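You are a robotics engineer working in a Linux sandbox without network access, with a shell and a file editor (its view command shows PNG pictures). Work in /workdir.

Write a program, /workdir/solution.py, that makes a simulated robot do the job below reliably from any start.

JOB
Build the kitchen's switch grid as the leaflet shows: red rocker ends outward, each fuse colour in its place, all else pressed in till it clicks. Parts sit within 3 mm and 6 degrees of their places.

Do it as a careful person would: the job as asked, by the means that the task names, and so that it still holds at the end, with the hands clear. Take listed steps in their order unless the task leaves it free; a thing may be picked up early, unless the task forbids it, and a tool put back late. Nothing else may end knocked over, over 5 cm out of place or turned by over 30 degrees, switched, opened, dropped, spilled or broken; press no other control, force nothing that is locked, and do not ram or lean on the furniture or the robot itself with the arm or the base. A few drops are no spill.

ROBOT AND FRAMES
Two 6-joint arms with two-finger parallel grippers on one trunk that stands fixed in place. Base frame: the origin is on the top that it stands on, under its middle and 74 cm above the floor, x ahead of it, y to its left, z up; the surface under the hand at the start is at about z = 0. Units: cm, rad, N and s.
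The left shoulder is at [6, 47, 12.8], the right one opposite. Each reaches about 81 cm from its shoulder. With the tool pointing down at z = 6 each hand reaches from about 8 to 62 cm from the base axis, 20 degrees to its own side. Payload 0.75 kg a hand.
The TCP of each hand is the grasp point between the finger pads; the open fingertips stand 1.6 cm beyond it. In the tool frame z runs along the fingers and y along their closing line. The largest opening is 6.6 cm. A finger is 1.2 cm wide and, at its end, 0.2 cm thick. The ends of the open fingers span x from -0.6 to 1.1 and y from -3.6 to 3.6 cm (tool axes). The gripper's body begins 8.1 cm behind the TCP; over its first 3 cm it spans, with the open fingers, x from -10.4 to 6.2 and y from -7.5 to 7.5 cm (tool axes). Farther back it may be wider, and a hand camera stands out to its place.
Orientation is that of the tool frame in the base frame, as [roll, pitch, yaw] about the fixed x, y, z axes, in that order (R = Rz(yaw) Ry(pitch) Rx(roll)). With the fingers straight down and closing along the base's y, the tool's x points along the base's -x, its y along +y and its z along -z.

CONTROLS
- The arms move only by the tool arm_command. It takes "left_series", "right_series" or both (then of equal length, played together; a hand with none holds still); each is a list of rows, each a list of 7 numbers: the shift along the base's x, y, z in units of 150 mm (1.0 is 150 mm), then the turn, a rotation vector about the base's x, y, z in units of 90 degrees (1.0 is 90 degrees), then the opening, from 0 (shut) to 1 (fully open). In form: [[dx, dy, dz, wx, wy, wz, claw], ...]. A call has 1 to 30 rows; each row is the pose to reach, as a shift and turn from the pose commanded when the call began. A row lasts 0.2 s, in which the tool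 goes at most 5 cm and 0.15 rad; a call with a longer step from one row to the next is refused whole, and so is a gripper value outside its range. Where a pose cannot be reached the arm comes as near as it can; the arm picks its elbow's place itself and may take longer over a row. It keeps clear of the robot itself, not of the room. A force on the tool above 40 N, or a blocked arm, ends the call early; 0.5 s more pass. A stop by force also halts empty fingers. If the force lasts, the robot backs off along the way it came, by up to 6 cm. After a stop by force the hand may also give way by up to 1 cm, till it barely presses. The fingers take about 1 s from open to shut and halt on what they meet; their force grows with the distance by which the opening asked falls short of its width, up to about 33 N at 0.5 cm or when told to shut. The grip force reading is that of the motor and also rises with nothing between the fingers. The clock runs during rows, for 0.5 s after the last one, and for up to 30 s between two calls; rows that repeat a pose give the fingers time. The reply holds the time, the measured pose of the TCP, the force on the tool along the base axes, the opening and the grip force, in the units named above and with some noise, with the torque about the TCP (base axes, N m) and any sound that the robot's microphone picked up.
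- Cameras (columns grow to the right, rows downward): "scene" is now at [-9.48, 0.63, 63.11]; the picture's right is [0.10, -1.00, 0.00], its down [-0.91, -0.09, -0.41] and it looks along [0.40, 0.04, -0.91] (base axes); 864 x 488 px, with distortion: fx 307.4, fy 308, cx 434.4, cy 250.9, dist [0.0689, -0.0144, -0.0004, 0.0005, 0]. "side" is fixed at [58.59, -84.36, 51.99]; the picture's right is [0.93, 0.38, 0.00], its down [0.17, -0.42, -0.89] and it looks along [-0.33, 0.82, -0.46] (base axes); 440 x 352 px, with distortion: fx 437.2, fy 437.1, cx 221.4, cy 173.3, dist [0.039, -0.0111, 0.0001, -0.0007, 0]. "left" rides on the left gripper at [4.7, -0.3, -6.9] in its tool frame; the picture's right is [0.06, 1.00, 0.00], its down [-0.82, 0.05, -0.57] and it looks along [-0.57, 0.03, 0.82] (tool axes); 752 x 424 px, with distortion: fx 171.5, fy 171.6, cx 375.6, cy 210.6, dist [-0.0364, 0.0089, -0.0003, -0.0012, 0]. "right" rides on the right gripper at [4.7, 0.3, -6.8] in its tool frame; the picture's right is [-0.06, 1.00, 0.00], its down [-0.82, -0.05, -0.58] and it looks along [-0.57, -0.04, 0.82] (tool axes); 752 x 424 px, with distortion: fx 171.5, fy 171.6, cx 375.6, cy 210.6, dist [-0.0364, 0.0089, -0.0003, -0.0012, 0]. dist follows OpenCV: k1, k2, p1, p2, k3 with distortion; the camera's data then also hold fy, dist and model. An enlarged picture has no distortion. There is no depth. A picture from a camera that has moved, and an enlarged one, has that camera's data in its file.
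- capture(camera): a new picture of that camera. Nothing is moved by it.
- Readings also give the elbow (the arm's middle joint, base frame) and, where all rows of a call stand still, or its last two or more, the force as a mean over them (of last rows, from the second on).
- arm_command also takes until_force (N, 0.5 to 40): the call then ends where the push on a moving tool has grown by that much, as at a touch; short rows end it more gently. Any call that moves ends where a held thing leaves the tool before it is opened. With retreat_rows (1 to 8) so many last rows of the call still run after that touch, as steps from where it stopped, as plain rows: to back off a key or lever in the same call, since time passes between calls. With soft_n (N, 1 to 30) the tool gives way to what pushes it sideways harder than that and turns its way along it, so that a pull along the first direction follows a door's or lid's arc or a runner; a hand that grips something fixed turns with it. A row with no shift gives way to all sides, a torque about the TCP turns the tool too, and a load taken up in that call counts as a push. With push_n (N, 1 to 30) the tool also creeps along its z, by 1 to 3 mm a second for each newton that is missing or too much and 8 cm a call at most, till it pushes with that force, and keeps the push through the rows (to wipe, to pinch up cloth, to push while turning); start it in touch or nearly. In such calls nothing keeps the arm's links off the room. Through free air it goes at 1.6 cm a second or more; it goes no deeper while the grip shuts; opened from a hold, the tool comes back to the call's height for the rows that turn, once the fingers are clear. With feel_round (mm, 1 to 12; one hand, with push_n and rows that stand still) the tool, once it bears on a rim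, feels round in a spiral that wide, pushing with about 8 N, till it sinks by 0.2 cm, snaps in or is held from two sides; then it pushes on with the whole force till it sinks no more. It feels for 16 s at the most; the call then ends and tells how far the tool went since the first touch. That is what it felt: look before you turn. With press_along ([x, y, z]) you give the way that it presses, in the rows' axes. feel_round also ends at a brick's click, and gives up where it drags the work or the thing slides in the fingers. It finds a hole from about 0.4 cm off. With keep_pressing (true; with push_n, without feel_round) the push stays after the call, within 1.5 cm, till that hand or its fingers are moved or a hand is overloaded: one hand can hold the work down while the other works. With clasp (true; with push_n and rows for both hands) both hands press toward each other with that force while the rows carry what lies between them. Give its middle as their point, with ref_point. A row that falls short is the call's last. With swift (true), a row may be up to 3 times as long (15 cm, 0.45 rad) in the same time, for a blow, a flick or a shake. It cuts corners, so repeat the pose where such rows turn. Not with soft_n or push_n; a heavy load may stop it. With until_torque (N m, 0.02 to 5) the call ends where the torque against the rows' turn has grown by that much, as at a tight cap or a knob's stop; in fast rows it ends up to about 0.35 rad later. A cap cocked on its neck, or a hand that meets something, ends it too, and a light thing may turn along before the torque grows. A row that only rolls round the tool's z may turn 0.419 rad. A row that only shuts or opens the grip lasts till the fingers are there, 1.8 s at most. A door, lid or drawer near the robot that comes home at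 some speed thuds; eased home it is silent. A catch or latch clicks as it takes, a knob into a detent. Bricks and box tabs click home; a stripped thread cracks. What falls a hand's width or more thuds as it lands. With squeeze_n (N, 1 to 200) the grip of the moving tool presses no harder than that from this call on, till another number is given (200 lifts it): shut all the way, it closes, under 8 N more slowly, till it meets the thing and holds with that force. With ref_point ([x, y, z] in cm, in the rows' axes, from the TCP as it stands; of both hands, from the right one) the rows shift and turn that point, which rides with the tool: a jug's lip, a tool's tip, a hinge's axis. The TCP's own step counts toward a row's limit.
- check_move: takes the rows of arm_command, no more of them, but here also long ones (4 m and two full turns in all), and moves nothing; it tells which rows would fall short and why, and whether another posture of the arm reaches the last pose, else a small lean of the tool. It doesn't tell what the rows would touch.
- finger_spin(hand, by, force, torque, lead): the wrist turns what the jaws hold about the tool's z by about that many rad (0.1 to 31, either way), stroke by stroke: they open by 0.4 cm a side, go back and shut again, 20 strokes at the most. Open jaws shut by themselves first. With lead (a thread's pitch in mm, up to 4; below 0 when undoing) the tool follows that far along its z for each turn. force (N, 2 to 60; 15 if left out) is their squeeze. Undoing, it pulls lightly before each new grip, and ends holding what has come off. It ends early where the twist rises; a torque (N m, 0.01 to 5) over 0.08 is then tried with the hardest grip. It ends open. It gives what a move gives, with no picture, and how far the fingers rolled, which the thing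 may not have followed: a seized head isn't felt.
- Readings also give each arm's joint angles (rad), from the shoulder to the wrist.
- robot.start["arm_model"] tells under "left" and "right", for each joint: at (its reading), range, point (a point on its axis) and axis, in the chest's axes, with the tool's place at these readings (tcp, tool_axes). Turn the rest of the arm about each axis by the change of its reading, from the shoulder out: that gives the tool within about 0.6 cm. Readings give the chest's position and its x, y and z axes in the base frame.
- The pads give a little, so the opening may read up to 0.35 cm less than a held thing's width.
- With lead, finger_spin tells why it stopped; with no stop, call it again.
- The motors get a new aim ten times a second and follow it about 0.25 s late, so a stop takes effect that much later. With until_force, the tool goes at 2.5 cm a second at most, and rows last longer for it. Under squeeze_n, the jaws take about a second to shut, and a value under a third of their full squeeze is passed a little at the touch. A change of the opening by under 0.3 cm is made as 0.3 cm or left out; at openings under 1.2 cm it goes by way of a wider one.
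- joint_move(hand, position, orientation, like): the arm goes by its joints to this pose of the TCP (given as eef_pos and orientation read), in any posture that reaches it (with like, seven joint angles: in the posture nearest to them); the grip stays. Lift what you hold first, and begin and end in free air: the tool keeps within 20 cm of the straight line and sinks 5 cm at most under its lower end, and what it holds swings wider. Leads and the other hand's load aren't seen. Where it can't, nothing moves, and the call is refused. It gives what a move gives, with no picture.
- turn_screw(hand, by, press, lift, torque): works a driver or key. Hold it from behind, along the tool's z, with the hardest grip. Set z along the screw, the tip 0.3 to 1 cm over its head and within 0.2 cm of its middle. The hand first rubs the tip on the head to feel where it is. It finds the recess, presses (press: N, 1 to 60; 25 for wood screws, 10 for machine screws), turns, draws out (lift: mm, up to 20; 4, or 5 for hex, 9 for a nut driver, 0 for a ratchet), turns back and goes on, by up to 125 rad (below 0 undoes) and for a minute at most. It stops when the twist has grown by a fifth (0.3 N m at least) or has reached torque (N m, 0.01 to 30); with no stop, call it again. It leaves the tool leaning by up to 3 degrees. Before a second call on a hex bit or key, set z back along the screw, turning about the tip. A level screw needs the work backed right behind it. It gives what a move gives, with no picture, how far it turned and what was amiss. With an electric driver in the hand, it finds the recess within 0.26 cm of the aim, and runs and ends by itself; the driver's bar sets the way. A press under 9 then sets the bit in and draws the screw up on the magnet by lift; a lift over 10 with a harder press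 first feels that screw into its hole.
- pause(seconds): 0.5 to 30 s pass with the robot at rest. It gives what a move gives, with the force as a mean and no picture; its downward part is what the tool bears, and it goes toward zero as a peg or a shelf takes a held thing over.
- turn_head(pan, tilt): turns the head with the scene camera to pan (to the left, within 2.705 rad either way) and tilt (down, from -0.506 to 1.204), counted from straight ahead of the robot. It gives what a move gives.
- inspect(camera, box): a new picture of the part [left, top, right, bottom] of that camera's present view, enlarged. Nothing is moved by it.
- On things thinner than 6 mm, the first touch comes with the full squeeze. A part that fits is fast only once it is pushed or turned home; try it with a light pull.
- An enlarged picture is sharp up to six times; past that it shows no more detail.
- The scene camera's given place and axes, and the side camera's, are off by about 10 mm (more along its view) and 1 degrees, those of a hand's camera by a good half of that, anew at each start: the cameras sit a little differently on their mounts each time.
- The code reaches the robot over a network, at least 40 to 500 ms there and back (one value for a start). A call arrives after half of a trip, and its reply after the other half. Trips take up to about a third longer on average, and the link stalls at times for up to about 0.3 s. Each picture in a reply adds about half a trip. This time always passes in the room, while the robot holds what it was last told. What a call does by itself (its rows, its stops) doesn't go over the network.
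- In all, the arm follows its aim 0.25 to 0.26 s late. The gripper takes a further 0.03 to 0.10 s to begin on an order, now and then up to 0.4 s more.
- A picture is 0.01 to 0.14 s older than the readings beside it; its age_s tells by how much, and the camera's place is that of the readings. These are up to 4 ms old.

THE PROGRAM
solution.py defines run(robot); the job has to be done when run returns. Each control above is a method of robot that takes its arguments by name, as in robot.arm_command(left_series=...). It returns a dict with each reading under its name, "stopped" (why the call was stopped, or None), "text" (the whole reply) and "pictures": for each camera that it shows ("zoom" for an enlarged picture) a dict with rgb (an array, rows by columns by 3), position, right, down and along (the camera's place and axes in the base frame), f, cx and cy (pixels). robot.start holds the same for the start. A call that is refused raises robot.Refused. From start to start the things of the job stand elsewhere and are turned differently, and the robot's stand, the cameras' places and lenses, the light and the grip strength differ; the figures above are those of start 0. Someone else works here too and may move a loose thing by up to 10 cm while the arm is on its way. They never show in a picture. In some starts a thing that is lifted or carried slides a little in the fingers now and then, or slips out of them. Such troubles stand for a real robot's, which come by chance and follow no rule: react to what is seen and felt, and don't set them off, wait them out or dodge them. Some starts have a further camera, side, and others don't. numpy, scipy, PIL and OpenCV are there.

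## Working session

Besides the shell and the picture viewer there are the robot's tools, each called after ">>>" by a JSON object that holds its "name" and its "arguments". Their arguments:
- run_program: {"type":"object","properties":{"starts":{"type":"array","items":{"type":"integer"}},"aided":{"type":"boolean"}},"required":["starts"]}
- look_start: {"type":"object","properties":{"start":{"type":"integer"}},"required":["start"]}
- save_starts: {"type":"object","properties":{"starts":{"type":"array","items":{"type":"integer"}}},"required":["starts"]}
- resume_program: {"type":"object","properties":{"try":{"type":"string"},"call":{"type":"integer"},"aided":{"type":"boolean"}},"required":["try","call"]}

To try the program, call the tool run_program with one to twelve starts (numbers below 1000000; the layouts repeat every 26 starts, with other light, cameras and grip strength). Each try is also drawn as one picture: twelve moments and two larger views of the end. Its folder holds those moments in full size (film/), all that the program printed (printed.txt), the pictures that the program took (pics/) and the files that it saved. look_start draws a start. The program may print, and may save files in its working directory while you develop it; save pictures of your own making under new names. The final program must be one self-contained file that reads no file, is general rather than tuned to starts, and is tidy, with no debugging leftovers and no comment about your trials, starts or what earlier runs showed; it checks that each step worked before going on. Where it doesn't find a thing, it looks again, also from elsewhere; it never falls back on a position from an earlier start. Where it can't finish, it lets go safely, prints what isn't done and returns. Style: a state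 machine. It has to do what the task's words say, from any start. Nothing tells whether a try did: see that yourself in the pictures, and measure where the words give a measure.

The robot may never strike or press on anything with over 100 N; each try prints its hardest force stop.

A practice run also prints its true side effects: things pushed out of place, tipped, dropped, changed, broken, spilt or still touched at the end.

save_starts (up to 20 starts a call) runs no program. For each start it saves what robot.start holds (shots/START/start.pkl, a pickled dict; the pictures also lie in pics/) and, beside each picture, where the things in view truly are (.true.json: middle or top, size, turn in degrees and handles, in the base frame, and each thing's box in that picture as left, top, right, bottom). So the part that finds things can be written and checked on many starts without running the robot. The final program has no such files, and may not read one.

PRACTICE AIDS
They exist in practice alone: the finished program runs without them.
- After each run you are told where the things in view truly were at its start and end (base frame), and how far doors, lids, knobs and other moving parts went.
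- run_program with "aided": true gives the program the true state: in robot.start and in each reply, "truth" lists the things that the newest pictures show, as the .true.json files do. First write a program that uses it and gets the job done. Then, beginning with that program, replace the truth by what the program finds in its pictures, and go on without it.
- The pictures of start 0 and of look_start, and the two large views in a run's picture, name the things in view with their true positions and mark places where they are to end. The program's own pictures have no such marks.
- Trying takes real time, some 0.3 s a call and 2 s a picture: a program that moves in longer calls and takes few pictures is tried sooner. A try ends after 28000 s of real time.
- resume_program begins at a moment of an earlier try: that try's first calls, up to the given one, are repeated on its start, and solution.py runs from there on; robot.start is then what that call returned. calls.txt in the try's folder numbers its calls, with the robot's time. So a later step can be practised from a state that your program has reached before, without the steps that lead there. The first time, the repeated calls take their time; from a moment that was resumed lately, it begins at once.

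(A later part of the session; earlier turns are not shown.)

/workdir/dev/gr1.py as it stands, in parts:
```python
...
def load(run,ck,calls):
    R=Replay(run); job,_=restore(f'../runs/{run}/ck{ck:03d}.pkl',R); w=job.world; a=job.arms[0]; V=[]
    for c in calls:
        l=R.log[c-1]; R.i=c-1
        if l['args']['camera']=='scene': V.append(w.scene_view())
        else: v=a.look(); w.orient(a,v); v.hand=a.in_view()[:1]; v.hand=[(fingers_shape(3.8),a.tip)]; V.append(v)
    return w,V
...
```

>>> {"name": "run_program", "arguments": {"starts": [42,43,44,45,46,47,48,49,50,51], "aided": true}}

```text
start 42: the program ran to its end; ended at 16 s after 14 calls; force stops 0; side effects: none; picture: runs/013_start42/film.png
truly, at the start (base frame, cm): switch housing middle [33.3, 8.3, 3.4], turned -89.0 degrees; fuse carrier middle [32.5, -2.9, 0.6], turned 159.0 degrees; fuse carrier middle [46.5, -0.3, 0.6], turned 75.0 degrees; fuse carrier middle [20.4, -34.1, 0.6], turned -134.0 degrees; fuse carrier middle [44.1, -4.9, 0.9], turned 77.0 degrees; cable grommet middle [20.2, 37.5, 1.2], turned -72.0 degrees; cable grommet middle [43.3, 23.7, 2.0], turned -179.0 degrees; grid frame middle [40.5, 34.5, 2.5], turned -90.0 degrees; switch module middle [21.3, 23.2, 2.3], turned -136.0 degrees; fuse holder middle [39.2, -28.7, 2.3], turned -91.0 degrees; switch module middle [28.6, 47.6, 1.9], turned 80.0 degrees; fuse holder middle [26.0, -4.2, 1.7], turned 91.0 degrees; switch module middle [20.2, 42.9, 2.2], turned -173.0 degrees; fuse holder middle [19.2, -20.0, 1.6], turned -175.0 degrees; switch module middle [34.0, 21.2, 1.6], turned -88.0 degrees; fuse holder middle [27.2, -28.9, 2.4], turned -167.0 degrees
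truly, at the end (base frame, cm): switch housing middle [33.3, 8.3, 3.4], turned -89.0 degrees; fuse carrier middle [32.5, -2.9, 0.6], turned 159.0 degrees; fuse carrier middle [46.5, -0.3, 0.6], turned 75.0 degrees; fuse carrier middle [20.4, -34.1, 0.6], turned -134.0 degrees; fuse carrier middle [44.1, -4.9, 0.9], turned 77.0 degrees; cable grommet middle [20.2, 37.5, 1.2], turned -72.0 degrees; cable grommet middle [43.3, 23.7, 2.0], turned -179.0 degrees; grid frame middle [40.5, 34.5, 2.5], turned -90.0 degrees; switch module middle [21.3, 23.2, 2.3], turned -136.0 degrees; fuse holder middle [39.2, -28.7, 2.3], turned -91.0 degrees; switch module middle [28.6, 47.6, 1.9], turned 80.0 degrees; fuse holder middle [26.0, -4.2, 1.7], turned 91.0 degrees; switch module middle [20.2, 42.9, 2.2], turned -173.0 degrees; fuse holder middle [19.2, -20.0, 1.6], turned -175.0 degrees; switch module middle [34.0, 21.2, 1.6], turned -88.0 degrees; fuse holder middle [27.2, -28.9, 2.4], turned -167.0 degrees
tch     [22.4 41.4  2.2] tilt  74 q1.46 sup0.73
  switch     [23.3 21.8  2.3] tilt  91 q1.37 sup0.60
  switch     [36.  19.6  1.7] tilt 116 q1.37 sup0.61
  holder     [ 40.9 -30.3   2.4] tilt  90 q1.44 sup0.72
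  holder     [ 28.9 -30.4   2.3] tilt  90 q1.40 sup0.63
  holder     [27.8 -5.7  1.8] tilt 110 q1.43 sup0.64
  holder     [ 20.5 -21.1   2.7] tilt  67 q1.36 sup0.69
  switch     [30.9 46.1  1.9] tilt  55 q1.20 sup0.53
  red fuse   [48.1 -1.9  0.9] tilt  93 q1.26 sup0.58
  grommet    [45.4 22.1  2. ] tilt   0 q1.36 sup0.72
  grommet    [22.3 36.   1.2] tilt  61 q1.34 sup0.57
  black fuse [ 22.5 -46.9   1.8] tilt  32 q1.07 sup0.25
  brown fuse [ 22.  -35.4   0.8] tilt  89 q0.63 sup0.31

start 43: the program ran to its end; ended at 22 s after 14 calls; force stops 0; side effects: none; picture: runs/013_start43/film.png
truly, at the start (base frame, cm): switch housing middle [25.5, 0.3, 3.4], turned 174.0 degrees; fuse carrier middle [40.3, -13.0, 0.6], turned -129.0 degrees; fuse carrier middle [24.0, -44.7, 0.6], turned -13.0 degrees; fuse carrier middle [23.8, -35.6, 3.0], turned -90.0 degrees; fuse carrier middle [35.7, -14.9, 1.8], turned 76.0 degrees; cable grommet middle [22.1, 14.6, 2.0], turned 94.0 degrees; cable grommet middle [21.2, 33.8, 2.0], turned -97.0 degrees; grid frame middle [38.7, 24.9, 2.5], turned -85.0 degrees; switch module middle [26.7, 32.0, 3.2], turned -85.0 degrees; fuse holder middle [23.1, -14.9, 1.8], turned 86.0 degrees; switch module middle [39.2, 14.2, 2.4], turned -69.0 degrees; fuse holder middle [29.4, -24.8, 3.0], turned -90.0 degrees; switch module middle [25.3, 25.7, 2.4], turned -124.0 degrees; fuse holder middle [44.3, -16.1, 2.4], turned -31.0 degrees; switch module middle [36.7, 37.7, 1.9], turned 105.0 degrees; fuse holder middle [29.8, -41.9, 1.8], turned -88.0 degrees
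truly, at the end (base frame, cm): switch housing middle [25.5, 0.3, 3.4], turned 174.0 degrees; fuse carrier middle [40.3, -13.0, 0.6], turned -129.0 degrees; fuse carrier middle [24.0, -44.7, 0.6], turned -13.0 degrees; fuse carrier middle [23.8, -35.6, 3.0], turned -90.0 degrees; fuse carrier middle [35.7, -14.9, 1.8], turned 76.0 degrees; cable grommet middle [22.1, 14.6, 2.0], turned 94.0 degrees; cable grommet middle [21.2, 33.8, 2.0], turned -97.0 degrees; grid frame middle [38.7, 24.9, 2.5], turned -85.0 degrees; switch module middle [26.7, 32.0, 3.2], turned -85.0 degrees; fuse holder middle [23.1, -14.9, 1.8], turned 86.0 degrees; switch module middle [39.2, 14.2, 2.4], turned -69.0 degrees; fuse holder middle [29.4, -24.8, 3.0], turned -90.0 degrees; switch module middle [25.3, 25.7, 2.4], turned -124.0 degrees; fuse holder middle [44.3, -16.1, 2.4], turned -31.0 degrees; switch module middle [36.7, 37.7, 1.9], turned 105.0 degrees; fuse holder middle [29.8, -41.9, 1.8], turned -88.0 degrees
     [ 23.3 -14.7   1.9] tilt  54 q1.42 sup0.64
  switch     [36.5 38.   2. ] tilt  54 q1.34 sup0.66
  switch     [25.  25.8  2.7] tilt  79 q1.15 sup0.40
  holder     [ 30.3 -41.7   1.8] tilt   0 q1.24 sup0.58
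  holder     [ 29.7 -24.6   3. ] tilt   0 q1.35 sup0.63
  switch     [26.6 32.1  3.6] tilt  11 q0.96 sup0.37
  switch     [50.8 32.   2.6] tilt  72 q0.80 sup0.24
  red fuse   [ 24.4 -44.4   0.7] tilt  88 q1.18 sup0.56
  grommet    [21. 34.  2.] tilt   0 q1.38 sup0.70
  grommet    [22.1 14.8  2. ] tilt   0 q1.31 sup0.65
  brown fuse [ 40.4 -12.6   0.9] tilt  79 q0.90 sup0.46
  brown fuse [ 23.5 -34.7   4.2] tilt   1 q1.01 sup0.57
  black fuse [ 36.3 -14.7   1.9] tilt  22 q1.01 sup0.48

start 44: the program ran to its end; ended at 23 s after 14 calls; force stops 0; side effects: none; picture: runs/013_start44/film.png
truly, at the start (base frame, cm): switch housing middle [33.5, -0.4, 3.4], turned -98.0 degrees; fuse carrier middle [35.4, -37.6, 3.0], turned -77.0 degrees; fuse carrier middle [40.8, -37.0, 3.0], turned -76.0 degrees; fuse carrier middle [27.5, -19.0, 3.0], turned 76.0 degrees; fuse carrier middle [19.9, -29.3, 1.3], turned 0.0 degrees; cable grommet middle [39.5, 34.4, 2.0], turned -88.0 degrees; cable grommet middle [21.7, 13.6, 2.0], turned -67.0 degrees; grid frame middle [40.5, 24.5, 2.5], turned -90.0 degrees; switch module middle [24.5, 37.5, 1.8], turned 90.0 degrees; fuse holder middle [44.8, -14.6, 1.9], turned 98.0 degrees; switch module middle [34.5, 37.7, 1.9], turned 101.0 degrees; fuse holder middle [37.6, -15.1, 2.1], turned 97.0 degrees; switch module middle [27.6, 17.6, 2.4], turned -136.0 degrees; fuse holder middle [19.4, -33.5, 1.9], turned -165.0 degrees; switch module middle [21.0, 28.8, 2.4], turned 58.0 degrees; fuse holder middle [25.9, -40.4, 1.8], turned -94.0 degrees
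truly, at the end (base frame, cm): switch housing middle [33.5, -0.4, 3.4], turned -98.0 degrees; fuse carrier middle [35.4, -37.6, 3.0], turned -77.0 degrees; fuse carrier middle [40.8, -37.0, 3.0], turned -76.0 degrees; fuse carrier middle [27.5, -19.0, 3.0], turned 76.0 degrees; fuse carrier middle [19.9, -29.3, 1.3], turned 0.0 degrees; cable grommet middle [39.5, 34.4, 2.0], turned -88.0 degrees; cable grommet middle [21.7, 13.6, 2.0], turned -67.0 degrees; grid frame middle [40.5, 24.5, 2.5], turned -90.0 degrees; switch module middle [24.5, 37.5, 1.8], turned 90.0 degrees; fuse holder middle [44.8, -14.6, 1.9], turned 98.0 degrees; switch module middle [34.5, 37.7, 1.9], turned 101.0 degrees; fuse holder middle [37.6, -15.1, 2.1], turned 97.0 degrees; switch module middle [27.6, 17.6, 2.4], turned -136.0 degrees; fuse holder middle [19.4, -33.5, 1.9], turned -165.0 degrees; switch module middle [21.0, 28.8, 2.4], turned 58.0 degrees; fuse holder middle [25.9, -40.4, 1.8], turned -94.0 degrees
     [27.6 17.3  2.5] tilt  88 q1.47 sup0.71
  switch     [21.  28.5  2.4] tilt  87 q1.40 sup0.66
  holder     [ 45.2 -14.7   2. ] tilt  84 q1.48 sup0.77
  switch     [34.3 37.4  1.9] tilt  96 q1.51 sup0.76
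  holder     [ 20.2 -34.1   1.9] tilt  73 q1.38 sup0.68
  switch     [24.4 37.1  1.8] tilt 108 q1.37 sup0.59
  holder     [ 26.8 -40.8   1.8] tilt  53 q1.39 sup0.68
  switch     [52.4 15.8  2.4] tilt  31 q0.86 sup0.23
  red fuse   [ 41.5 -37.1   3. ] tilt   0 q1.38 sup0.73
  grommet    [21.9 13.2  2. ] tilt   0 q1.38 sup0.65
  grommet    [39.4 34.2  2. ] tilt   0 q1.43 sup0.75
  black fuse [ 20.5 -29.8   1.6] tilt  55 q0.95 sup0.31
  brown fuse [ 36.1 -37.8   3. ] tilt   0 q0.97 sup0.61

start 45: the program ran to its end; ended at 16 s after 14 calls; force stops 0; side effects: none; picture: runs/013_start45/film.png
truly, at the start (base frame, cm): switch housing middle [31.2, 3.1, 3.4], turned -88.0 degrees; fuse carrier middle [27.1, -21.0, 3.0], turned 5.0 degrees; fuse carrier middle [21.5, -21.2, 3.0], turned -169.0 degrees; fuse carrier middle [22.9, -38.0, 0.6], turned 97.0 degrees; fuse carrier middle [24.2, -8.7, 0.6], turned -64.0 degrees; cable grommet middle [32.6, 39.9, 2.0], turned -42.0 degrees; cable grommet middle [23.9, 18.4, 2.0], turned 113.0 degrees; grid frame middle [40.7, 28.5, 2.5], turned -90.0 degrees; switch module middle [45.5, 15.5, 1.7], turned -86.0 degrees; fuse holder middle [29.4, -14.4, 3.0], turned -90.0 degrees; switch module middle [35.9, 17.6, 2.4], turned 169.0 degrees; fuse holder middle [41.2, -37.7, 1.8], turned -95.0 degrees; switch module middle [23.0, 38.5, 2.4], turned -7.0 degrees; fuse holder middle [36.7, -7.4, 1.8], turned 95.0 degrees; switch module middle [29.7, 33.9, 2.4], turned -152.0 degrees; fuse holder middle [29.4, -30.6, 3.0], turned -90.0 degrees
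truly, at the end (base frame, cm): switch housing middle [31.2, 3.1, 3.4], turned -88.0 degrees; fuse carrier middle [27.1, -21.0, 3.0], turned 5.0 degrees; fuse carrier middle [21.5, -21.2, 3.0], turned -169.0 degrees; fuse carrier middle [22.9, -38.0, 0.6], turned 97.0 degrees; fuse carrier middle [24.2, -8.7, 0.6], turned -64.0 degrees; cable grommet middle [32.6, 39.9, 2.0], turned -42.0 degrees; cable grommet middle [23.9, 18.4, 2.0], turned 113.0 degrees; grid frame middle [40.7, 28.5, 2.5], turned -90.0 degrees; switch module middle [45.5, 15.5, 1.7], turned -86.0 degrees; fuse holder middle [29.4, -14.4, 3.0], turned -90.0 degrees; switch module middle [35.9, 17.6, 2.4], turned 169.0 degrees; fuse holder middle [41.2, -37.7, 1.8], turned -95.0 degrees; switch module middle [23.0, 38.5, 2.4], turned -7.0 degrees; fuse holder middle [36.7, -7.4, 1.8], turned 95.0 degrees; switch module middle [29.7, 33.9, 2.4], turned -152.0 degrees; fuse holder middle [29.4, -30.6, 3.0], turned -90.0 degrees
tch     [29.5 33.4  2.5] tilt  88 q1.36 sup0.61
  switch     [22.9 38.1  2.4] tilt  87 q1.27 sup0.47
  holder     [ 40.6 -38.2   1.8] tilt   0 q1.34 sup0.63
  holder     [ 29. -31.   3.] tilt   0 q1.31 sup0.61
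  holder     [36.3 -7.9  1.8] tilt   0 q1.30 sup0.56
  holder     [ 28.9 -14.7   3.2] tilt   9 q1.12 sup0.35
  switch     [50.8 20.   2.8] tilt  47 q0.69 sup0.21
  black fuse [23.9 -9.1  0.8] tilt  83 q1.09 sup0.45
  grommet    [23.7 18.   2. ] tilt   0 q1.32 sup0.66
  grommet    [32.6 39.5  2. ] tilt   0 q1.38 sup0.73
  black fuse [ 24.5 -49.9   1.6] tilt  54 q1.11 sup0.26
  red fuse   [ 21.  -21.5   3. ] tilt   0 q1.14 sup0.48
  brown fuse [ 22.3 -38.2   0.8] tilt  90 q0.66 sup0.34

start 46: the program ran to its end; ended at 20 s after 14 calls; force stops 0; side effects: none; picture: runs/013_start46/film.png
truly, at the start (base frame, cm): switch housing middle [21.6, 3.3, 3.4], turned -73.0 degrees; fuse carrier middle [19.1, -11.1, 3.0], turned 74.0 degrees; fuse carrier middle [12.2, -20.0, 0.9], turned 129.0 degrees; fuse carrier middle [13.1, -24.5, 0.6], turned -65.0 degrees; fuse carrier middle [37.0, -6.2, 0.6], turned 95.0 degrees; cable grommet middle [30.4, 19.2, 2.0], turned -75.0 degrees; cable grommet middle [17.7, 16.7, 1.3], turned 0.0 degrees; grid frame middle [35.5, 29.5, 2.5], turned -90.0 degrees; switch module middle [20.5, 38.5, 2.4], turned -143.0 degrees; fuse holder middle [24.6, -18.5, 2.4], turned 32.0 degrees; switch module middle [37.8, 16.1, 1.9], turned -78.0 degrees; fuse holder middle [23.5, -33.3, 2.4], turned -152.0 degrees; switch module middle [16.6, 29.1, 2.4], turned 47.0 degrees; fuse holder middle [24.4, -25.2, 3.0], turned -90.0 degrees; switch module middle [36.9, 40.6, 2.4], turned 123.0 degrees; fuse holder middle [36.3, -35.6, 1.8], turned -85.0 degrees
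truly, at the end (base frame, cm): switch housing middle [21.6, 3.3, 3.4], turned -73.0 degrees; fuse carrier middle [19.1, -11.1, 3.0], turned 74.0 degrees; fuse carrier middle [12.2, -20.0, 0.9], turned 129.0 degrees; fuse carrier middle [13.1, -24.5, 0.6], turned -65.0 degrees; fuse carrier middle [37.0, -6.2, 0.6], turned 95.0 degrees; cable grommet middle [30.4, 19.2, 2.0], turned -75.0 degrees; cable grommet middle [17.7, 16.7, 1.3], turned 0.0 degrees; grid frame middle [35.5, 29.5, 2.5], turned -90.0 degrees; switch module middle [20.5, 38.5, 2.4], turned -143.0 degrees; fuse holder middle [24.6, -18.5, 2.4], turned 32.0 degrees; switch module middle [37.8, 16.1, 1.9], turned -78.0 degrees; fuse holder middle [23.5, -33.3, 2.4], turned -152.0 degrees; switch module middle [16.6, 29.1, 2.4], turned 47.0 degrees; fuse holder middle [24.4, -25.2, 3.0], turned -90.0 degrees; switch module middle [36.9, 40.6, 2.4], turned 123.0 degrees; fuse holder middle [36.3, -35.6, 1.8], turned -85.0 degrees
 36.2 -35.5   1.8] tilt  57 q1.54 sup0.80
  holder     [ 23.3 -33.1   2.5] tilt  86 q1.52 sup0.78
  switch     [37.2 40.7  2.4] tilt  86 q1.30 sup0.55
  holder     [ 24.5 -18.3   2.5] tilt  87 q1.35 sup0.57
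  holder     [ 24.3 -25.    3. ] tilt   0 q1.38 sup0.64
  holder     [48.  24.2  2.2] tilt  18 q0.87 sup0.23
  black fuse [36.9 -6.1  0.8] tilt  87 q1.11 sup0.54
  grommet    [30.6 19.4  2. ] tilt   0 q1.42 sup0.75
  red fuse   [ 12.1 -19.7   1.2] tilt  90 q1.22 sup0.46
  grommet    [17.7 16.9  1.5] tilt 124 q1.12 sup0.40
  black fuse [ 45.9 -10.5   1.3] tilt  78 q0.80 sup0.21
  brown fuse [ 13.1 -24.2   0.8] tilt  84 q0.65 sup0.31
  brown fuse [ 19.1 -10.9   3.1] tilt   5 q0.61 sup0.29

start 47: the program ran to its end; ended at 17 s after 14 calls; force stops 0; side effects: none; picture: runs/013_start47/film.png
truly, at the start (base frame, cm): switch housing middle [35.6, -2.1, 3.4], turned 3.0 degrees; fuse carrier middle [36.9, -14.7, 0.9], turned -70.0 degrees; fuse carrier middle [15.7, -26.4, 0.6], turned 4.0 degrees; fuse carrier middle [15.1, -18.7, 0.6], turned -154.0 degrees; fuse carrier middle [25.9, -43.3, 0.6], turned 46.0 degrees; cable grommet middle [23.1, 14.8, 2.0], turned -163.0 degrees; cable grommet middle [46.3, 8.9, 0.8], turned 77.0 degrees; grid frame middle [40.5, 24.5, 2.5], turned -90.0 degrees; switch module middle [22.8, 29.6, 2.4], turned -150.0 degrees; fuse holder middle [28.7, -17.1, 2.4], turned -123.0 degrees; switch module middle [23.4, 38.1, 1.2], turned -90.0 degrees; fuse holder middle [46.3, -14.2, 1.7], turned 90.0 degrees; switch module middle [35.8, 37.9, 1.6], turned 90.0 degrees; fuse holder middle [41.2, -16.5, 2.4], turned -2.0 degrees; switch module middle [31.8, 11.4, 1.9], turned -80.0 degrees; fuse holder middle [36.6, -40.7, 1.9], turned -79.0 degrees
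truly, at the end (base frame, cm): switch housing middle [35.6, -2.1, 3.4], turned 3.0 degrees; fuse carrier middle [36.9, -14.7, 0.9], turned -70.0 degrees; fuse carrier middle [15.7, -26.4, 0.6], turned 4.0 degrees; fuse carrier middle [15.1, -18.7, 0.6], turned -154.0 degrees; fuse carrier middle [25.9, -43.3, 0.6], turned 46.0 degrees; cable grommet middle [23.1, 14.8, 2.0], turned -163.0 degrees; cable grommet middle [46.3, 8.9, 0.8], turned 77.0 degrees; grid frame middle [40.5, 24.5, 2.5], turned -90.0 degrees; switch module middle [22.8, 29.6, 2.4], turned -150.0 degrees; fuse holder middle [28.7, -17.1, 2.4], turned -123.0 degrees; switch module middle [23.4, 38.1, 1.2], turned -90.0 degrees; fuse holder middle [46.3, -14.2, 1.7], turned 90.0 degrees; switch module middle [35.8, 37.9, 1.6], turned 90.0 degrees; fuse holder middle [41.2, -16.5, 2.4], turned -2.0 degrees; switch module middle [31.8, 11.4, 1.9], turned -80.0 degrees; fuse holder middle [36.6, -40.7, 1.9], turned -79.0 degrees
 0.6
plate [ 42.84 -27.15   2.7 ] -90.5 0.51
  switch     [33.7 11.8  2. ] tilt  98 q1.36 sup0.63
  switch     [24.9 30.1  2.5] tilt  87 q1.41 sup0.66
  holder     [ 42.8 -16.2   2.4] tilt  86 q1.40 sup0.66
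  holder     [ 30.4 -16.6   2.4] tilt  86 q1.48 sup0.72
  switch     [37.9 38.2  1.7] tilt 115 q1.34 sup0.56
  holder     [ 48.  -13.9   1.7] tilt 112 q1.30 sup0.62
  holder     [ 38.  -40.3   1.9] tilt  97 q1.36 sup0.60
  switch     [25.5 38.4  1.5] tilt  77 q1.09 sup0.42
  grommet    [25.1 15.3  2. ] tilt   0 q1.44 sup0.73
  red fuse   [ 17.2 -25.8   0.8] tilt  82 q1.07 sup0.49
  grommet    [48.2  9.2  0.8] tilt 179 q1.12 sup0.45
  black fuse [ 26.9 -42.2   1.6] tilt  64 q0.85 sup0.37

start 48: the program ran to its end; ended at 23 s after 14 calls; force stops 0; side effects: none; picture: runs/013_start48/film.png
truly, at the start (base frame, cm): switch housing middle [31.1, 6.1, 3.4], turned -79.0 degrees; fuse carrier middle [16.3, -34.2, 1.8], turned -66.0 degrees; fuse carrier middle [36.4, -8.0, 0.9], turned 156.0 degrees; fuse carrier middle [29.5, -33.5, 3.0], turned 64.0 degrees; fuse carrier middle [31.5, -12.9, 3.0], turned -123.0 degrees; cable grommet middle [17.3, 18.3, 1.0], turned 158.0 degrees; cable grommet middle [17.3, 23.3, 2.0], turned 111.0 degrees; grid frame middle [36.1, 30.9, 2.5], turned -90.0 degrees; switch module middle [25.6, 40.5, 2.4], turned 1.0 degrees; fuse holder middle [25.4, -12.7, 2.4], turned 11.0 degrees; switch module middle [19.8, 32.9, 2.4], turned -103.0 degrees; fuse holder middle [23.6, -19.6, 3.0], turned -96.0 degrees; switch module middle [26.4, 21.6, 2.4], turned 91.0 degrees; fuse holder middle [13.4, -23.1, 1.8], turned 174.0 degrees; switch module middle [18.8, 39.6, 2.4], turned 146.0 degrees; fuse holder middle [24.1, -35.0, 2.0], turned -88.0 degrees
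truly, at the end (base frame, cm): switch housing middle [31.1, 6.1, 3.4], turned -79.0 degrees; fuse carrier middle [16.3, -34.2, 1.8], turned -66.0 degrees; fuse carrier middle [36.4, -8.0, 0.9], turned 156.0 degrees; fuse carrier middle [29.5, -33.5, 3.0], turned 64.0 degrees; fuse carrier middle [31.5, -12.9, 3.0], turned -123.0 degrees; cable grommet middle [17.3, 18.3, 1.0], turned 158.0 degrees; cable grommet middle [17.3, 23.3, 2.0], turned 111.0 degrees; grid frame middle [36.1, 30.9, 2.5], turned -90.0 degrees; switch module middle [25.6, 40.5, 2.4], turned 1.0 degrees; fuse holder middle [25.4, -12.7, 2.4], turned 11.0 degrees; switch module middle [19.8, 32.9, 2.4], turned -103.0 degrees; fuse holder middle [23.6, -19.6, 3.0], turned -96.0 degrees; switch module middle [26.4, 21.6, 2.4], turned 91.0 degrees; fuse holder middle [13.4, -23.1, 1.8], turned 174.0 degrees; switch module middle [18.8, 39.6, 2.4], turned 146.0 degrees; fuse holder middle [24.1, -35.0, 2.0], turned -88.0 degrees
     [17.6 39.9  2.4] tilt  86 q1.47 sup0.72
  switch     [18.7 33.2  2.5] tilt  87 q1.44 sup0.65
  switch     [25.3 22.   2.5] tilt  87 q1.29 sup0.53
  switch     [24.4 40.9  2.4] tilt  87 q1.21 sup0.53
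  holder     [ 23.8 -34.6   2.1] tilt 102 q1.50 sup0.74
  holder     [ 13.  -22.9   1.8] tilt  56 q1.34 sup0.63
  holder     [ 24.8 -12.3   2.4] tilt  86 q1.27 sup0.48
  holder     [ 23.1 -19.2   3.1] tilt   0 q1.38 sup0.63
  red fuse   [35.8 -7.4  1. ] tilt  81 q1.23 sup0.49
  grommet    [16.4 18.6  1. ] tilt  22 q1.31 sup0.57
  grommet    [16.3 23.6  2. ] tilt   0 q1.24 sup0.59
  brown fuse [ 16.  -33.9   1.8] tilt   1 q0.72 sup0.39
  brown fuse [ 29.1 -33.2   2.7] tilt  54 q0.89 sup0.40

start 49: the program ran to its end; ended at 20 s after 14 calls; force stops 0; side effects: none; picture: runs/013_start49/film.png
truly, at the start (base frame, cm): switch housing middle [32.7, 8.2, 3.4], turned -94.0 degrees; fuse carrier middle [21.2, -26.0, 3.0], turned 42.0 degrees; fuse carrier middle [17.0, -13.1, 0.6], turned 12.0 degrees; fuse carrier middle [27.8, -24.2, 3.0], turned -167.0 degrees; fuse carrier middle [27.6, -6.3, 3.0], turned -69.0 degrees; cable grommet middle [39.9, 45.5, 2.0], turned 172.0 degrees; cable grommet middle [16.9, 23.5, 0.8], turned 172.0 degrees; grid frame middle [40.5, 34.5, 2.5], turned -90.0 degrees; switch module middle [27.1, 44.8, 2.4], turned 131.0 degrees; fuse holder middle [27.9, -31.0, 1.7], turned -93.0 degrees; switch module middle [29.6, 35.8, 2.4], turned -99.0 degrees; fuse holder middle [34.8, -2.7, 1.8], turned 101.0 degrees; switch module middle [38.7, 24.1, 2.4], turned -105.0 degrees; fuse holder middle [21.7, -5.8, 2.3], turned 106.0 degrees; switch module middle [23.1, 34.3, 2.4], turned 114.0 degrees; fuse holder middle [29.4, -14.7, 2.4], turned -2.0 degrees
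truly, at the end (base frame, cm): switch housing middle [32.7, 8.2, 3.4], turned -94.0 degrees; fuse carrier middle [21.2, -26.0, 3.0], turned 42.0 degrees; fuse carrier middle [17.0, -13.1, 0.6], turned 12.0 degrees; fuse carrier middle [27.8, -24.2, 3.0], turned -167.0 degrees; fuse carrier middle [27.6, -6.3, 3.0], turned -69.0 degrees; cable grommet middle [39.9, 45.5, 2.0], turned 172.0 degrees; cable grommet middle [16.9, 23.5, 0.8], turned 172.0 degrees; grid frame middle [40.5, 34.5, 2.5], turned -90.0 degrees; switch module middle [27.1, 44.8, 2.4], turned 131.0 degrees; fuse holder middle [27.9, -31.0, 1.7], turned -93.0 degrees; switch module middle [29.6, 35.8, 2.4], turned -99.0 degrees; fuse holder middle [34.8, -2.7, 1.8], turned 101.0 degrees; switch module middle [38.7, 24.1, 2.4], turned -105.0 degrees; fuse holder middle [21.7, -5.8, 2.3], turned 106.0 degrees; switch module middle [23.1, 34.3, 2.4], turned 114.0 degrees; fuse holder middle [29.4, -14.7, 2.4], turned -2.0 degrees
     [ 26.6 -31.9   1.7] tilt 109 q1.41 sup0.64
  switch     [26.1 43.9  2.4] tilt  86 q1.23 sup0.52
  switch     [22.  33.4  2.5] tilt  87 q1.19 sup0.47
  holder     [ 28.2 -15.7   2.4] tilt  86 q1.28 sup0.65
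  switch     [28.6 34.8  2.5] tilt  87 q1.14 sup0.51
  holder     [33.4 -3.8  2.6] tilt  31 q0.89 sup0.36
  red fuse   [ 15.8 -13.9   0.7] tilt  84 q1.05 sup0.44
  grommet    [38.9 44.6  2. ] tilt   0 q1.22 sup0.56
  grommet    [15.9 22.6  0.8] tilt 179 q1.06 sup0.35
  black fuse [ 20.7 -46.    1.6] tilt  59 q1.16 sup0.35
  brown fuse [ 26.5 -25.1   3. ] tilt   0 q0.95 sup0.57
  brown fuse [ 19.9 -26.8   3. ] tilt   0 q0.92 sup0.62
  black fuse [26.4 -7.2  3.1] tilt   3 q0.69 sup0.38

start 50: the program ran to its end; ended at 17 s after 14 calls; force stops 0; side effects: none; picture: runs/013_start50/film.png
truly, at the start (base frame, cm): switch housing middle [36.7, 8.3, 3.4], turned -91.0 degrees; fuse carrier middle [23.6, -1.4, 0.6], turned 45.0 degrees; fuse carrier middle [15.1, -18.2, 0.6], turned -176.0 degrees; fuse carrier middle [35.3, -2.9, 0.6], turned -105.0 degrees; fuse carrier middle [28.3, -2.6, 0.6], turned -101.0 degrees; cable grommet middle [41.3, 44.8, 2.0], turned -70.0 degrees; cable grommet middle [29.9, 23.9, 2.0], turned 114.0 degrees; grid frame middle [40.5, 34.5, 2.5], turned -90.0 degrees; switch module middle [24.8, 25.6, 2.4], turned 148.0 degrees; fuse holder middle [29.4, -9.4, 3.0], turned -90.0 degrees; switch module middle [20.0, 35.2, 2.1], turned -173.0 degrees; fuse holder middle [17.1, -27.8, 1.8], turned -170.0 degrees; switch module middle [21.5, 45.7, 2.4], turned 90.0 degrees; fuse holder middle [29.4, -20.2, 3.0], turned -90.0 degrees; switch module middle [35.9, 21.5, 2.0], turned -71.0 degrees; fuse holder middle [29.4, -25.6, 3.0], turned -90.0 degrees
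truly, at the end (base frame, cm): switch housing middle [36.7, 8.3, 3.4], turned -91.0 degrees; fuse carrier middle [23.6, -1.4, 0.6], turned 45.0 degrees; fuse carrier middle [15.1, -18.2, 0.6], turned -176.0 degrees; fuse carrier middle [35.3, -2.9, 0.6], turned -105.0 degrees; fuse carrier middle [28.3, -2.6, 0.6], turned -101.0 degrees; cable grommet middle [41.3, 44.8, 2.0], turned -70.0 degrees; cable grommet middle [29.9, 23.9, 2.0], turned 114.0 degrees; grid frame middle [40.5, 34.5, 2.5], turned -90.0 degrees; switch module middle [24.8, 25.6, 2.4], turned 148.0 degrees; fuse holder middle [29.4, -9.4, 3.0], turned -90.0 degrees; switch module middle [20.0, 35.2, 2.1], turned -173.0 degrees; fuse holder middle [17.1, -27.8, 1.8], turned -170.0 degrees; switch module middle [21.5, 45.7, 2.4], turned 90.0 degrees; fuse holder middle [29.4, -20.2, 3.0], turned -90.0 degrees; switch module middle [35.9, 21.5, 2.0], turned -71.0 degrees; fuse holder middle [29.4, -25.6, 3.0], turned -90.0 degrees
     [22.7 25.   2.5] tilt  86 q1.38 sup0.62
  switch     [19.6 45.2  2.3] tilt  82 q1.33 sup0.66
  holder     [ 27.4 -26.2   3. ] tilt   0 q1.37 sup0.63
  holder     [ 27.4 -20.8   3. ] tilt   1 q1.37 sup0.64
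  holder     [ 27.4 -10.    3.1] tilt   0 q1.41 sup0.61
  holder     [ 15.1 -28.4   2.1] tilt   9 q1.23 sup0.46
  red fuse   [ 13.1 -18.8   0.7] tilt  84 q1.05 sup0.46
  black fuse [26.3 -3.2  0.8] tilt  82 q0.97 sup0.42
  grommet    [27.9 23.3  2. ] tilt   0 q1.19 sup0.57
  black fuse [ 19.7 -45.8   1.8] tilt  41 q0.96 sup0.21
  grommet    [39.3 44.2  2. ] tilt   0 q1.14 sup0.49
  brown fuse [33.2 -3.6  1. ] tilt  97 q0.76 sup0.41
  brown fuse [21.5 -2.1  1. ] tilt  94 q0.64 sup0.33

start 51: the program ran to its end; ended at 17 s after 14 calls; force stops 0; side effects: none; picture: runs/013_start51/film.png
truly, at the start (base frame, cm): switch housing middle [28.8, -5.6, 3.4], turned -179.0 degrees; fuse carrier middle [30.3, -33.7, 3.0], turned 40.0 degrees; fuse carrier middle [31.2, -18.0, 0.6], turned -140.0 degrees; fuse carrier middle [21.1, -43.9, 3.0], turned 102.0 degrees; fuse carrier middle [22.0, -17.7, 0.6], turned -58.0 degrees; cable grommet middle [45.2, 7.1, 1.2], turned -16.0 degrees; cable grommet middle [38.1, 29.2, 2.0], turned 7.0 degrees; grid frame middle [40.5, 19.5, 2.5], turned -90.0 degrees; switch module middle [33.3, 32.3, 2.0], turned 97.0 degrees; fuse holder middle [29.2, -24.6, 3.0], turned -91.0 degrees; switch module middle [26.8, 19.8, 2.4], turned 16.0 degrees; fuse holder middle [29.1, -30.0, 3.0], turned -91.0 degrees; switch module middle [21.2, 8.0, 2.3], turned -128.0 degrees; fuse holder middle [38.3, -19.4, 1.7], turned 89.0 degrees; switch module middle [20.0, 24.9, 2.1], turned -171.0 degrees; fuse holder middle [29.1, -43.0, 2.4], turned 55.0 degrees
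truly, at the end (base frame, cm): switch housing middle [28.8, -5.6, 3.4], turned -179.0 degrees; fuse carrier middle [30.3, -33.7, 3.0], turned 40.0 degrees; fuse carrier middle [31.2, -18.0, 0.6], turned -140.0 degrees; fuse carrier middle [21.1, -43.9, 3.0], turned 102.0 degrees; fuse carrier middle [22.0, -17.7, 0.6], turned -58.0 degrees; cable grommet middle [45.2, 7.1, 1.2], turned -16.0 degrees; cable grommet middle [38.1, 29.2, 2.0], turned 7.0 degrees; grid frame middle [40.5, 19.5, 2.5], turned -90.0 degrees; switch module middle [33.3, 32.3, 2.0], turned 97.0 degrees; fuse holder middle [29.2, -24.6, 3.0], turned -91.0 degrees; switch module middle [26.8, 19.8, 2.4], turned 16.0 degrees; fuse holder middle [29.1, -30.0, 3.0], turned -91.0 degrees; switch module middle [21.2, 8.0, 2.3], turned -128.0 degrees; fuse holder middle [38.3, -19.4, 1.7], turned 89.0 degrees; switch module middle [20.0, 24.9, 2.1], turned -171.0 degrees; fuse holder middle [29.1, -43.0, 2.4], turned 55.0 degrees
  [20.1 25.8  2.1] tilt  92 q1.35 sup0.61
  switch     [33.2 33.2  2. ] tilt 104 q1.41 sup0.64
  holder     [ 29.6 -23.6   3. ] tilt   0 q1.36 sup0.64
  holder     [ 29.6 -29.1   3. ] tilt   0 q1.31 sup0.62
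  holder     [ 29.7 -42.1   2.4] tilt  86 q1.11 sup0.56
  switch     [50.9 31.3  2.6] tilt  46 q1.02 sup0.27
  red fuse   [ 31.4 -17.1   0.9] tilt  93 q1.31 sup0.60
  holder     [50.4 43.8  2.5] tilt  83 q0.75 sup0.32
  black fuse [ 22.4 -16.9   0.7] tilt  85 q1.13 sup0.50
  grommet    [38.1 30.1  2. ] tilt   0 q1.36 sup0.72
  grommet    [45.1  8.2  1.4] tilt 101 q1.11 sup0.45
  brown fuse [ 30.8 -32.7   3. ] tilt   0 q0.94 sup0.50
  brown fuse [ 21.7 -43.    3. ] tilt   2 q0.55 sup0.37
```

```bash
cd /workdir
cat dev/s4.py; python - <<'E'
import pickle
d=pickle.load(open('/workdir/runs/012_start33/log.pkl','rb'))
print(d['start']['truth'] if not isinstance(d['start']['truth'],list) else d['start']['truth'][:3])
print([ (l['name'],len(l['reply'].get('truth',[]))) for l in d['log']])
E
```

```text
from lib import *
import io,contextlib
DEV['pics']=False; cv2.setNumThreads(1)
NAME={'switch module':'switch','fuse holder':'holder','cable grommet':'grommet','fuse carrier':'fuse'}
for run in sys.argv[1:]:
    R=Replay(run); job=Job(R); R.i=3; w=job.world; t0=time.process_time(); n=int(run.split('start')[1])%26
    with contextlib.redirect_stdout(io.StringIO()): w.map_table(); w.map_surroundings(); w.survey()
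    tr=truth(n); sh=[t['centre'] for t in tr if 'housing' in t['name']][0]-w.housing.middle; sh[2]=0; tr=[t for t in tr if t['name'] in NAME]; used=set()
    print(run,'%.0fs'%(time.process_time()-t0))
    for s in w.loose:
        k=min(range(len(tr)),key=lambda k:np.linalg.norm(tr[k]['centre']-s.middle-sh)); t=tr[k]; e=s.middle+sh-t['centre']
        if np.linalg.norm(e)<2: used.add(k)
        if np.linalg.norm(e)>0.6 or abs(np.degrees(lean(s.T))-t['tilt'])>10 or NAME[t['name']] not in s.kind:
            print('  %-10s q%.2f sup%.2f spill%.2f tilt %3d'%(s.kind,s.quality,s.fit.support,s.cover.spill,np.degrees(lean(s.T))),s.middle.round(1),'|',NAME[t['name']],t['tilt'],e.round(1))
    print('  missed',[(NAME[t['name']],t['centre'],t['tilt']) for k,t in enumerate(tr) if k not in used])
[{'name': 'switch housing', 'centre': [32.9, -1.8, 3.4], 'size': [18.0, 18.0, 6.7], 'yaw': -91.0, 'tilt': 0, 'foot_top_z': [0.0, 6.7]}, {'name': 'fuse carrier', 'centre': [29.1, -26.4, 3.0], 'size': [1.4, 2.0, 3.6], 'yaw': -7.0, 'tilt': 0, 'foot_top_z': [1.2, 4.8]}, {'name': 'fuse carrier', 'centre': [27.0, -17.4, 3.0], 'size': [1.4, 2.0, 3.6], 'yaw': 14.0, 'tilt': 0, 'foot_top_z': [1.2, 4.8]}]
[('arm_command', 16), ('arm_command', 16), ('turn_head', 16), ('inspect', 16), ('inspect', 16), ('inspect', 16), ('inspect', 16), ('inspect', 16), ('inspect', 16), ('inspect', 16), ('inspect', 16), ('inspect', 16), ('inspect', 16), ('inspect', 16)]
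```

```bash
cd /workdir && wc -l src/*.py dev/*.py && ls runs | tail -50
```

```text
   189 src/a_geometry.py
   139 src/b_things.py
   196 src/c_vision.py
   179 src/d_search.py
    67 src/e_chain.py
   234 src/f_arm.py
   283 src/g_world.py
   205 src/h_plan.py
   260 src/i_job.py
    17 dev/an1.py
    30 dev/an2.py
    21 dev/an3.py
    11 dev/an4.py
    18 dev/an5.py
    27 dev/an6.py
    12 dev/b0.py
     7 dev/b1.py
    24 dev/b2.py
    14 dev/c1.py
    13 dev/exp1.py
    11 dev/f0.py
    14 dev/f1.py
    24 dev/f2.py
    21 dev/f3.py
    95 dev/fitlib.py
    14 dev/g1.py
     8 dev/g2.py
    12 dev/g3.py
    29 dev/gr1.py
    42 dev/k1.py
    28 dev/k2.py
    22 dev/kin0.py
   107 dev/lib.py
    46 dev/lib0.py
    25 dev/m1.py
    23 dev/m2.py
    29 dev/m3.py
    32 dev/m4.py
    23 dev/m5.py
    12 dev/mont.py
    28 dev/mv1.py
    22 dev/mv2.py
    10 dev/mv3.py
    24 dev/mv4.py
    34 dev/mv5.py
    12 dev/p1.py
    18 dev/p2.py
    12 dev/s1.py
    22 dev/s2.py
    21 dev/s3.py
    15 dev/s4.py
    28 dev/st1.py
    10 dev/t1.py
  2819 total
003_start0
004_start1
005_start0
006_start1
006_start2
006_start3
006_start4
006_start5
006_start6
007_start10
007_start13
007_start7
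007_start8
008_start0
008_start7
009_start11
009_start9
010_start1
010_start9
011_start0
011_start1
011_start11
011_start9
012_start28
012_start29
012_start30
012_start31
012_start32
012_start33
012_start34
012_start36
012_start38
012_start39
012_start40
012_start41
013_start42
013_start43
013_start44
013_start45
013_start46
013_start47
013_start48
013_start49
013_start50
013_start51
```

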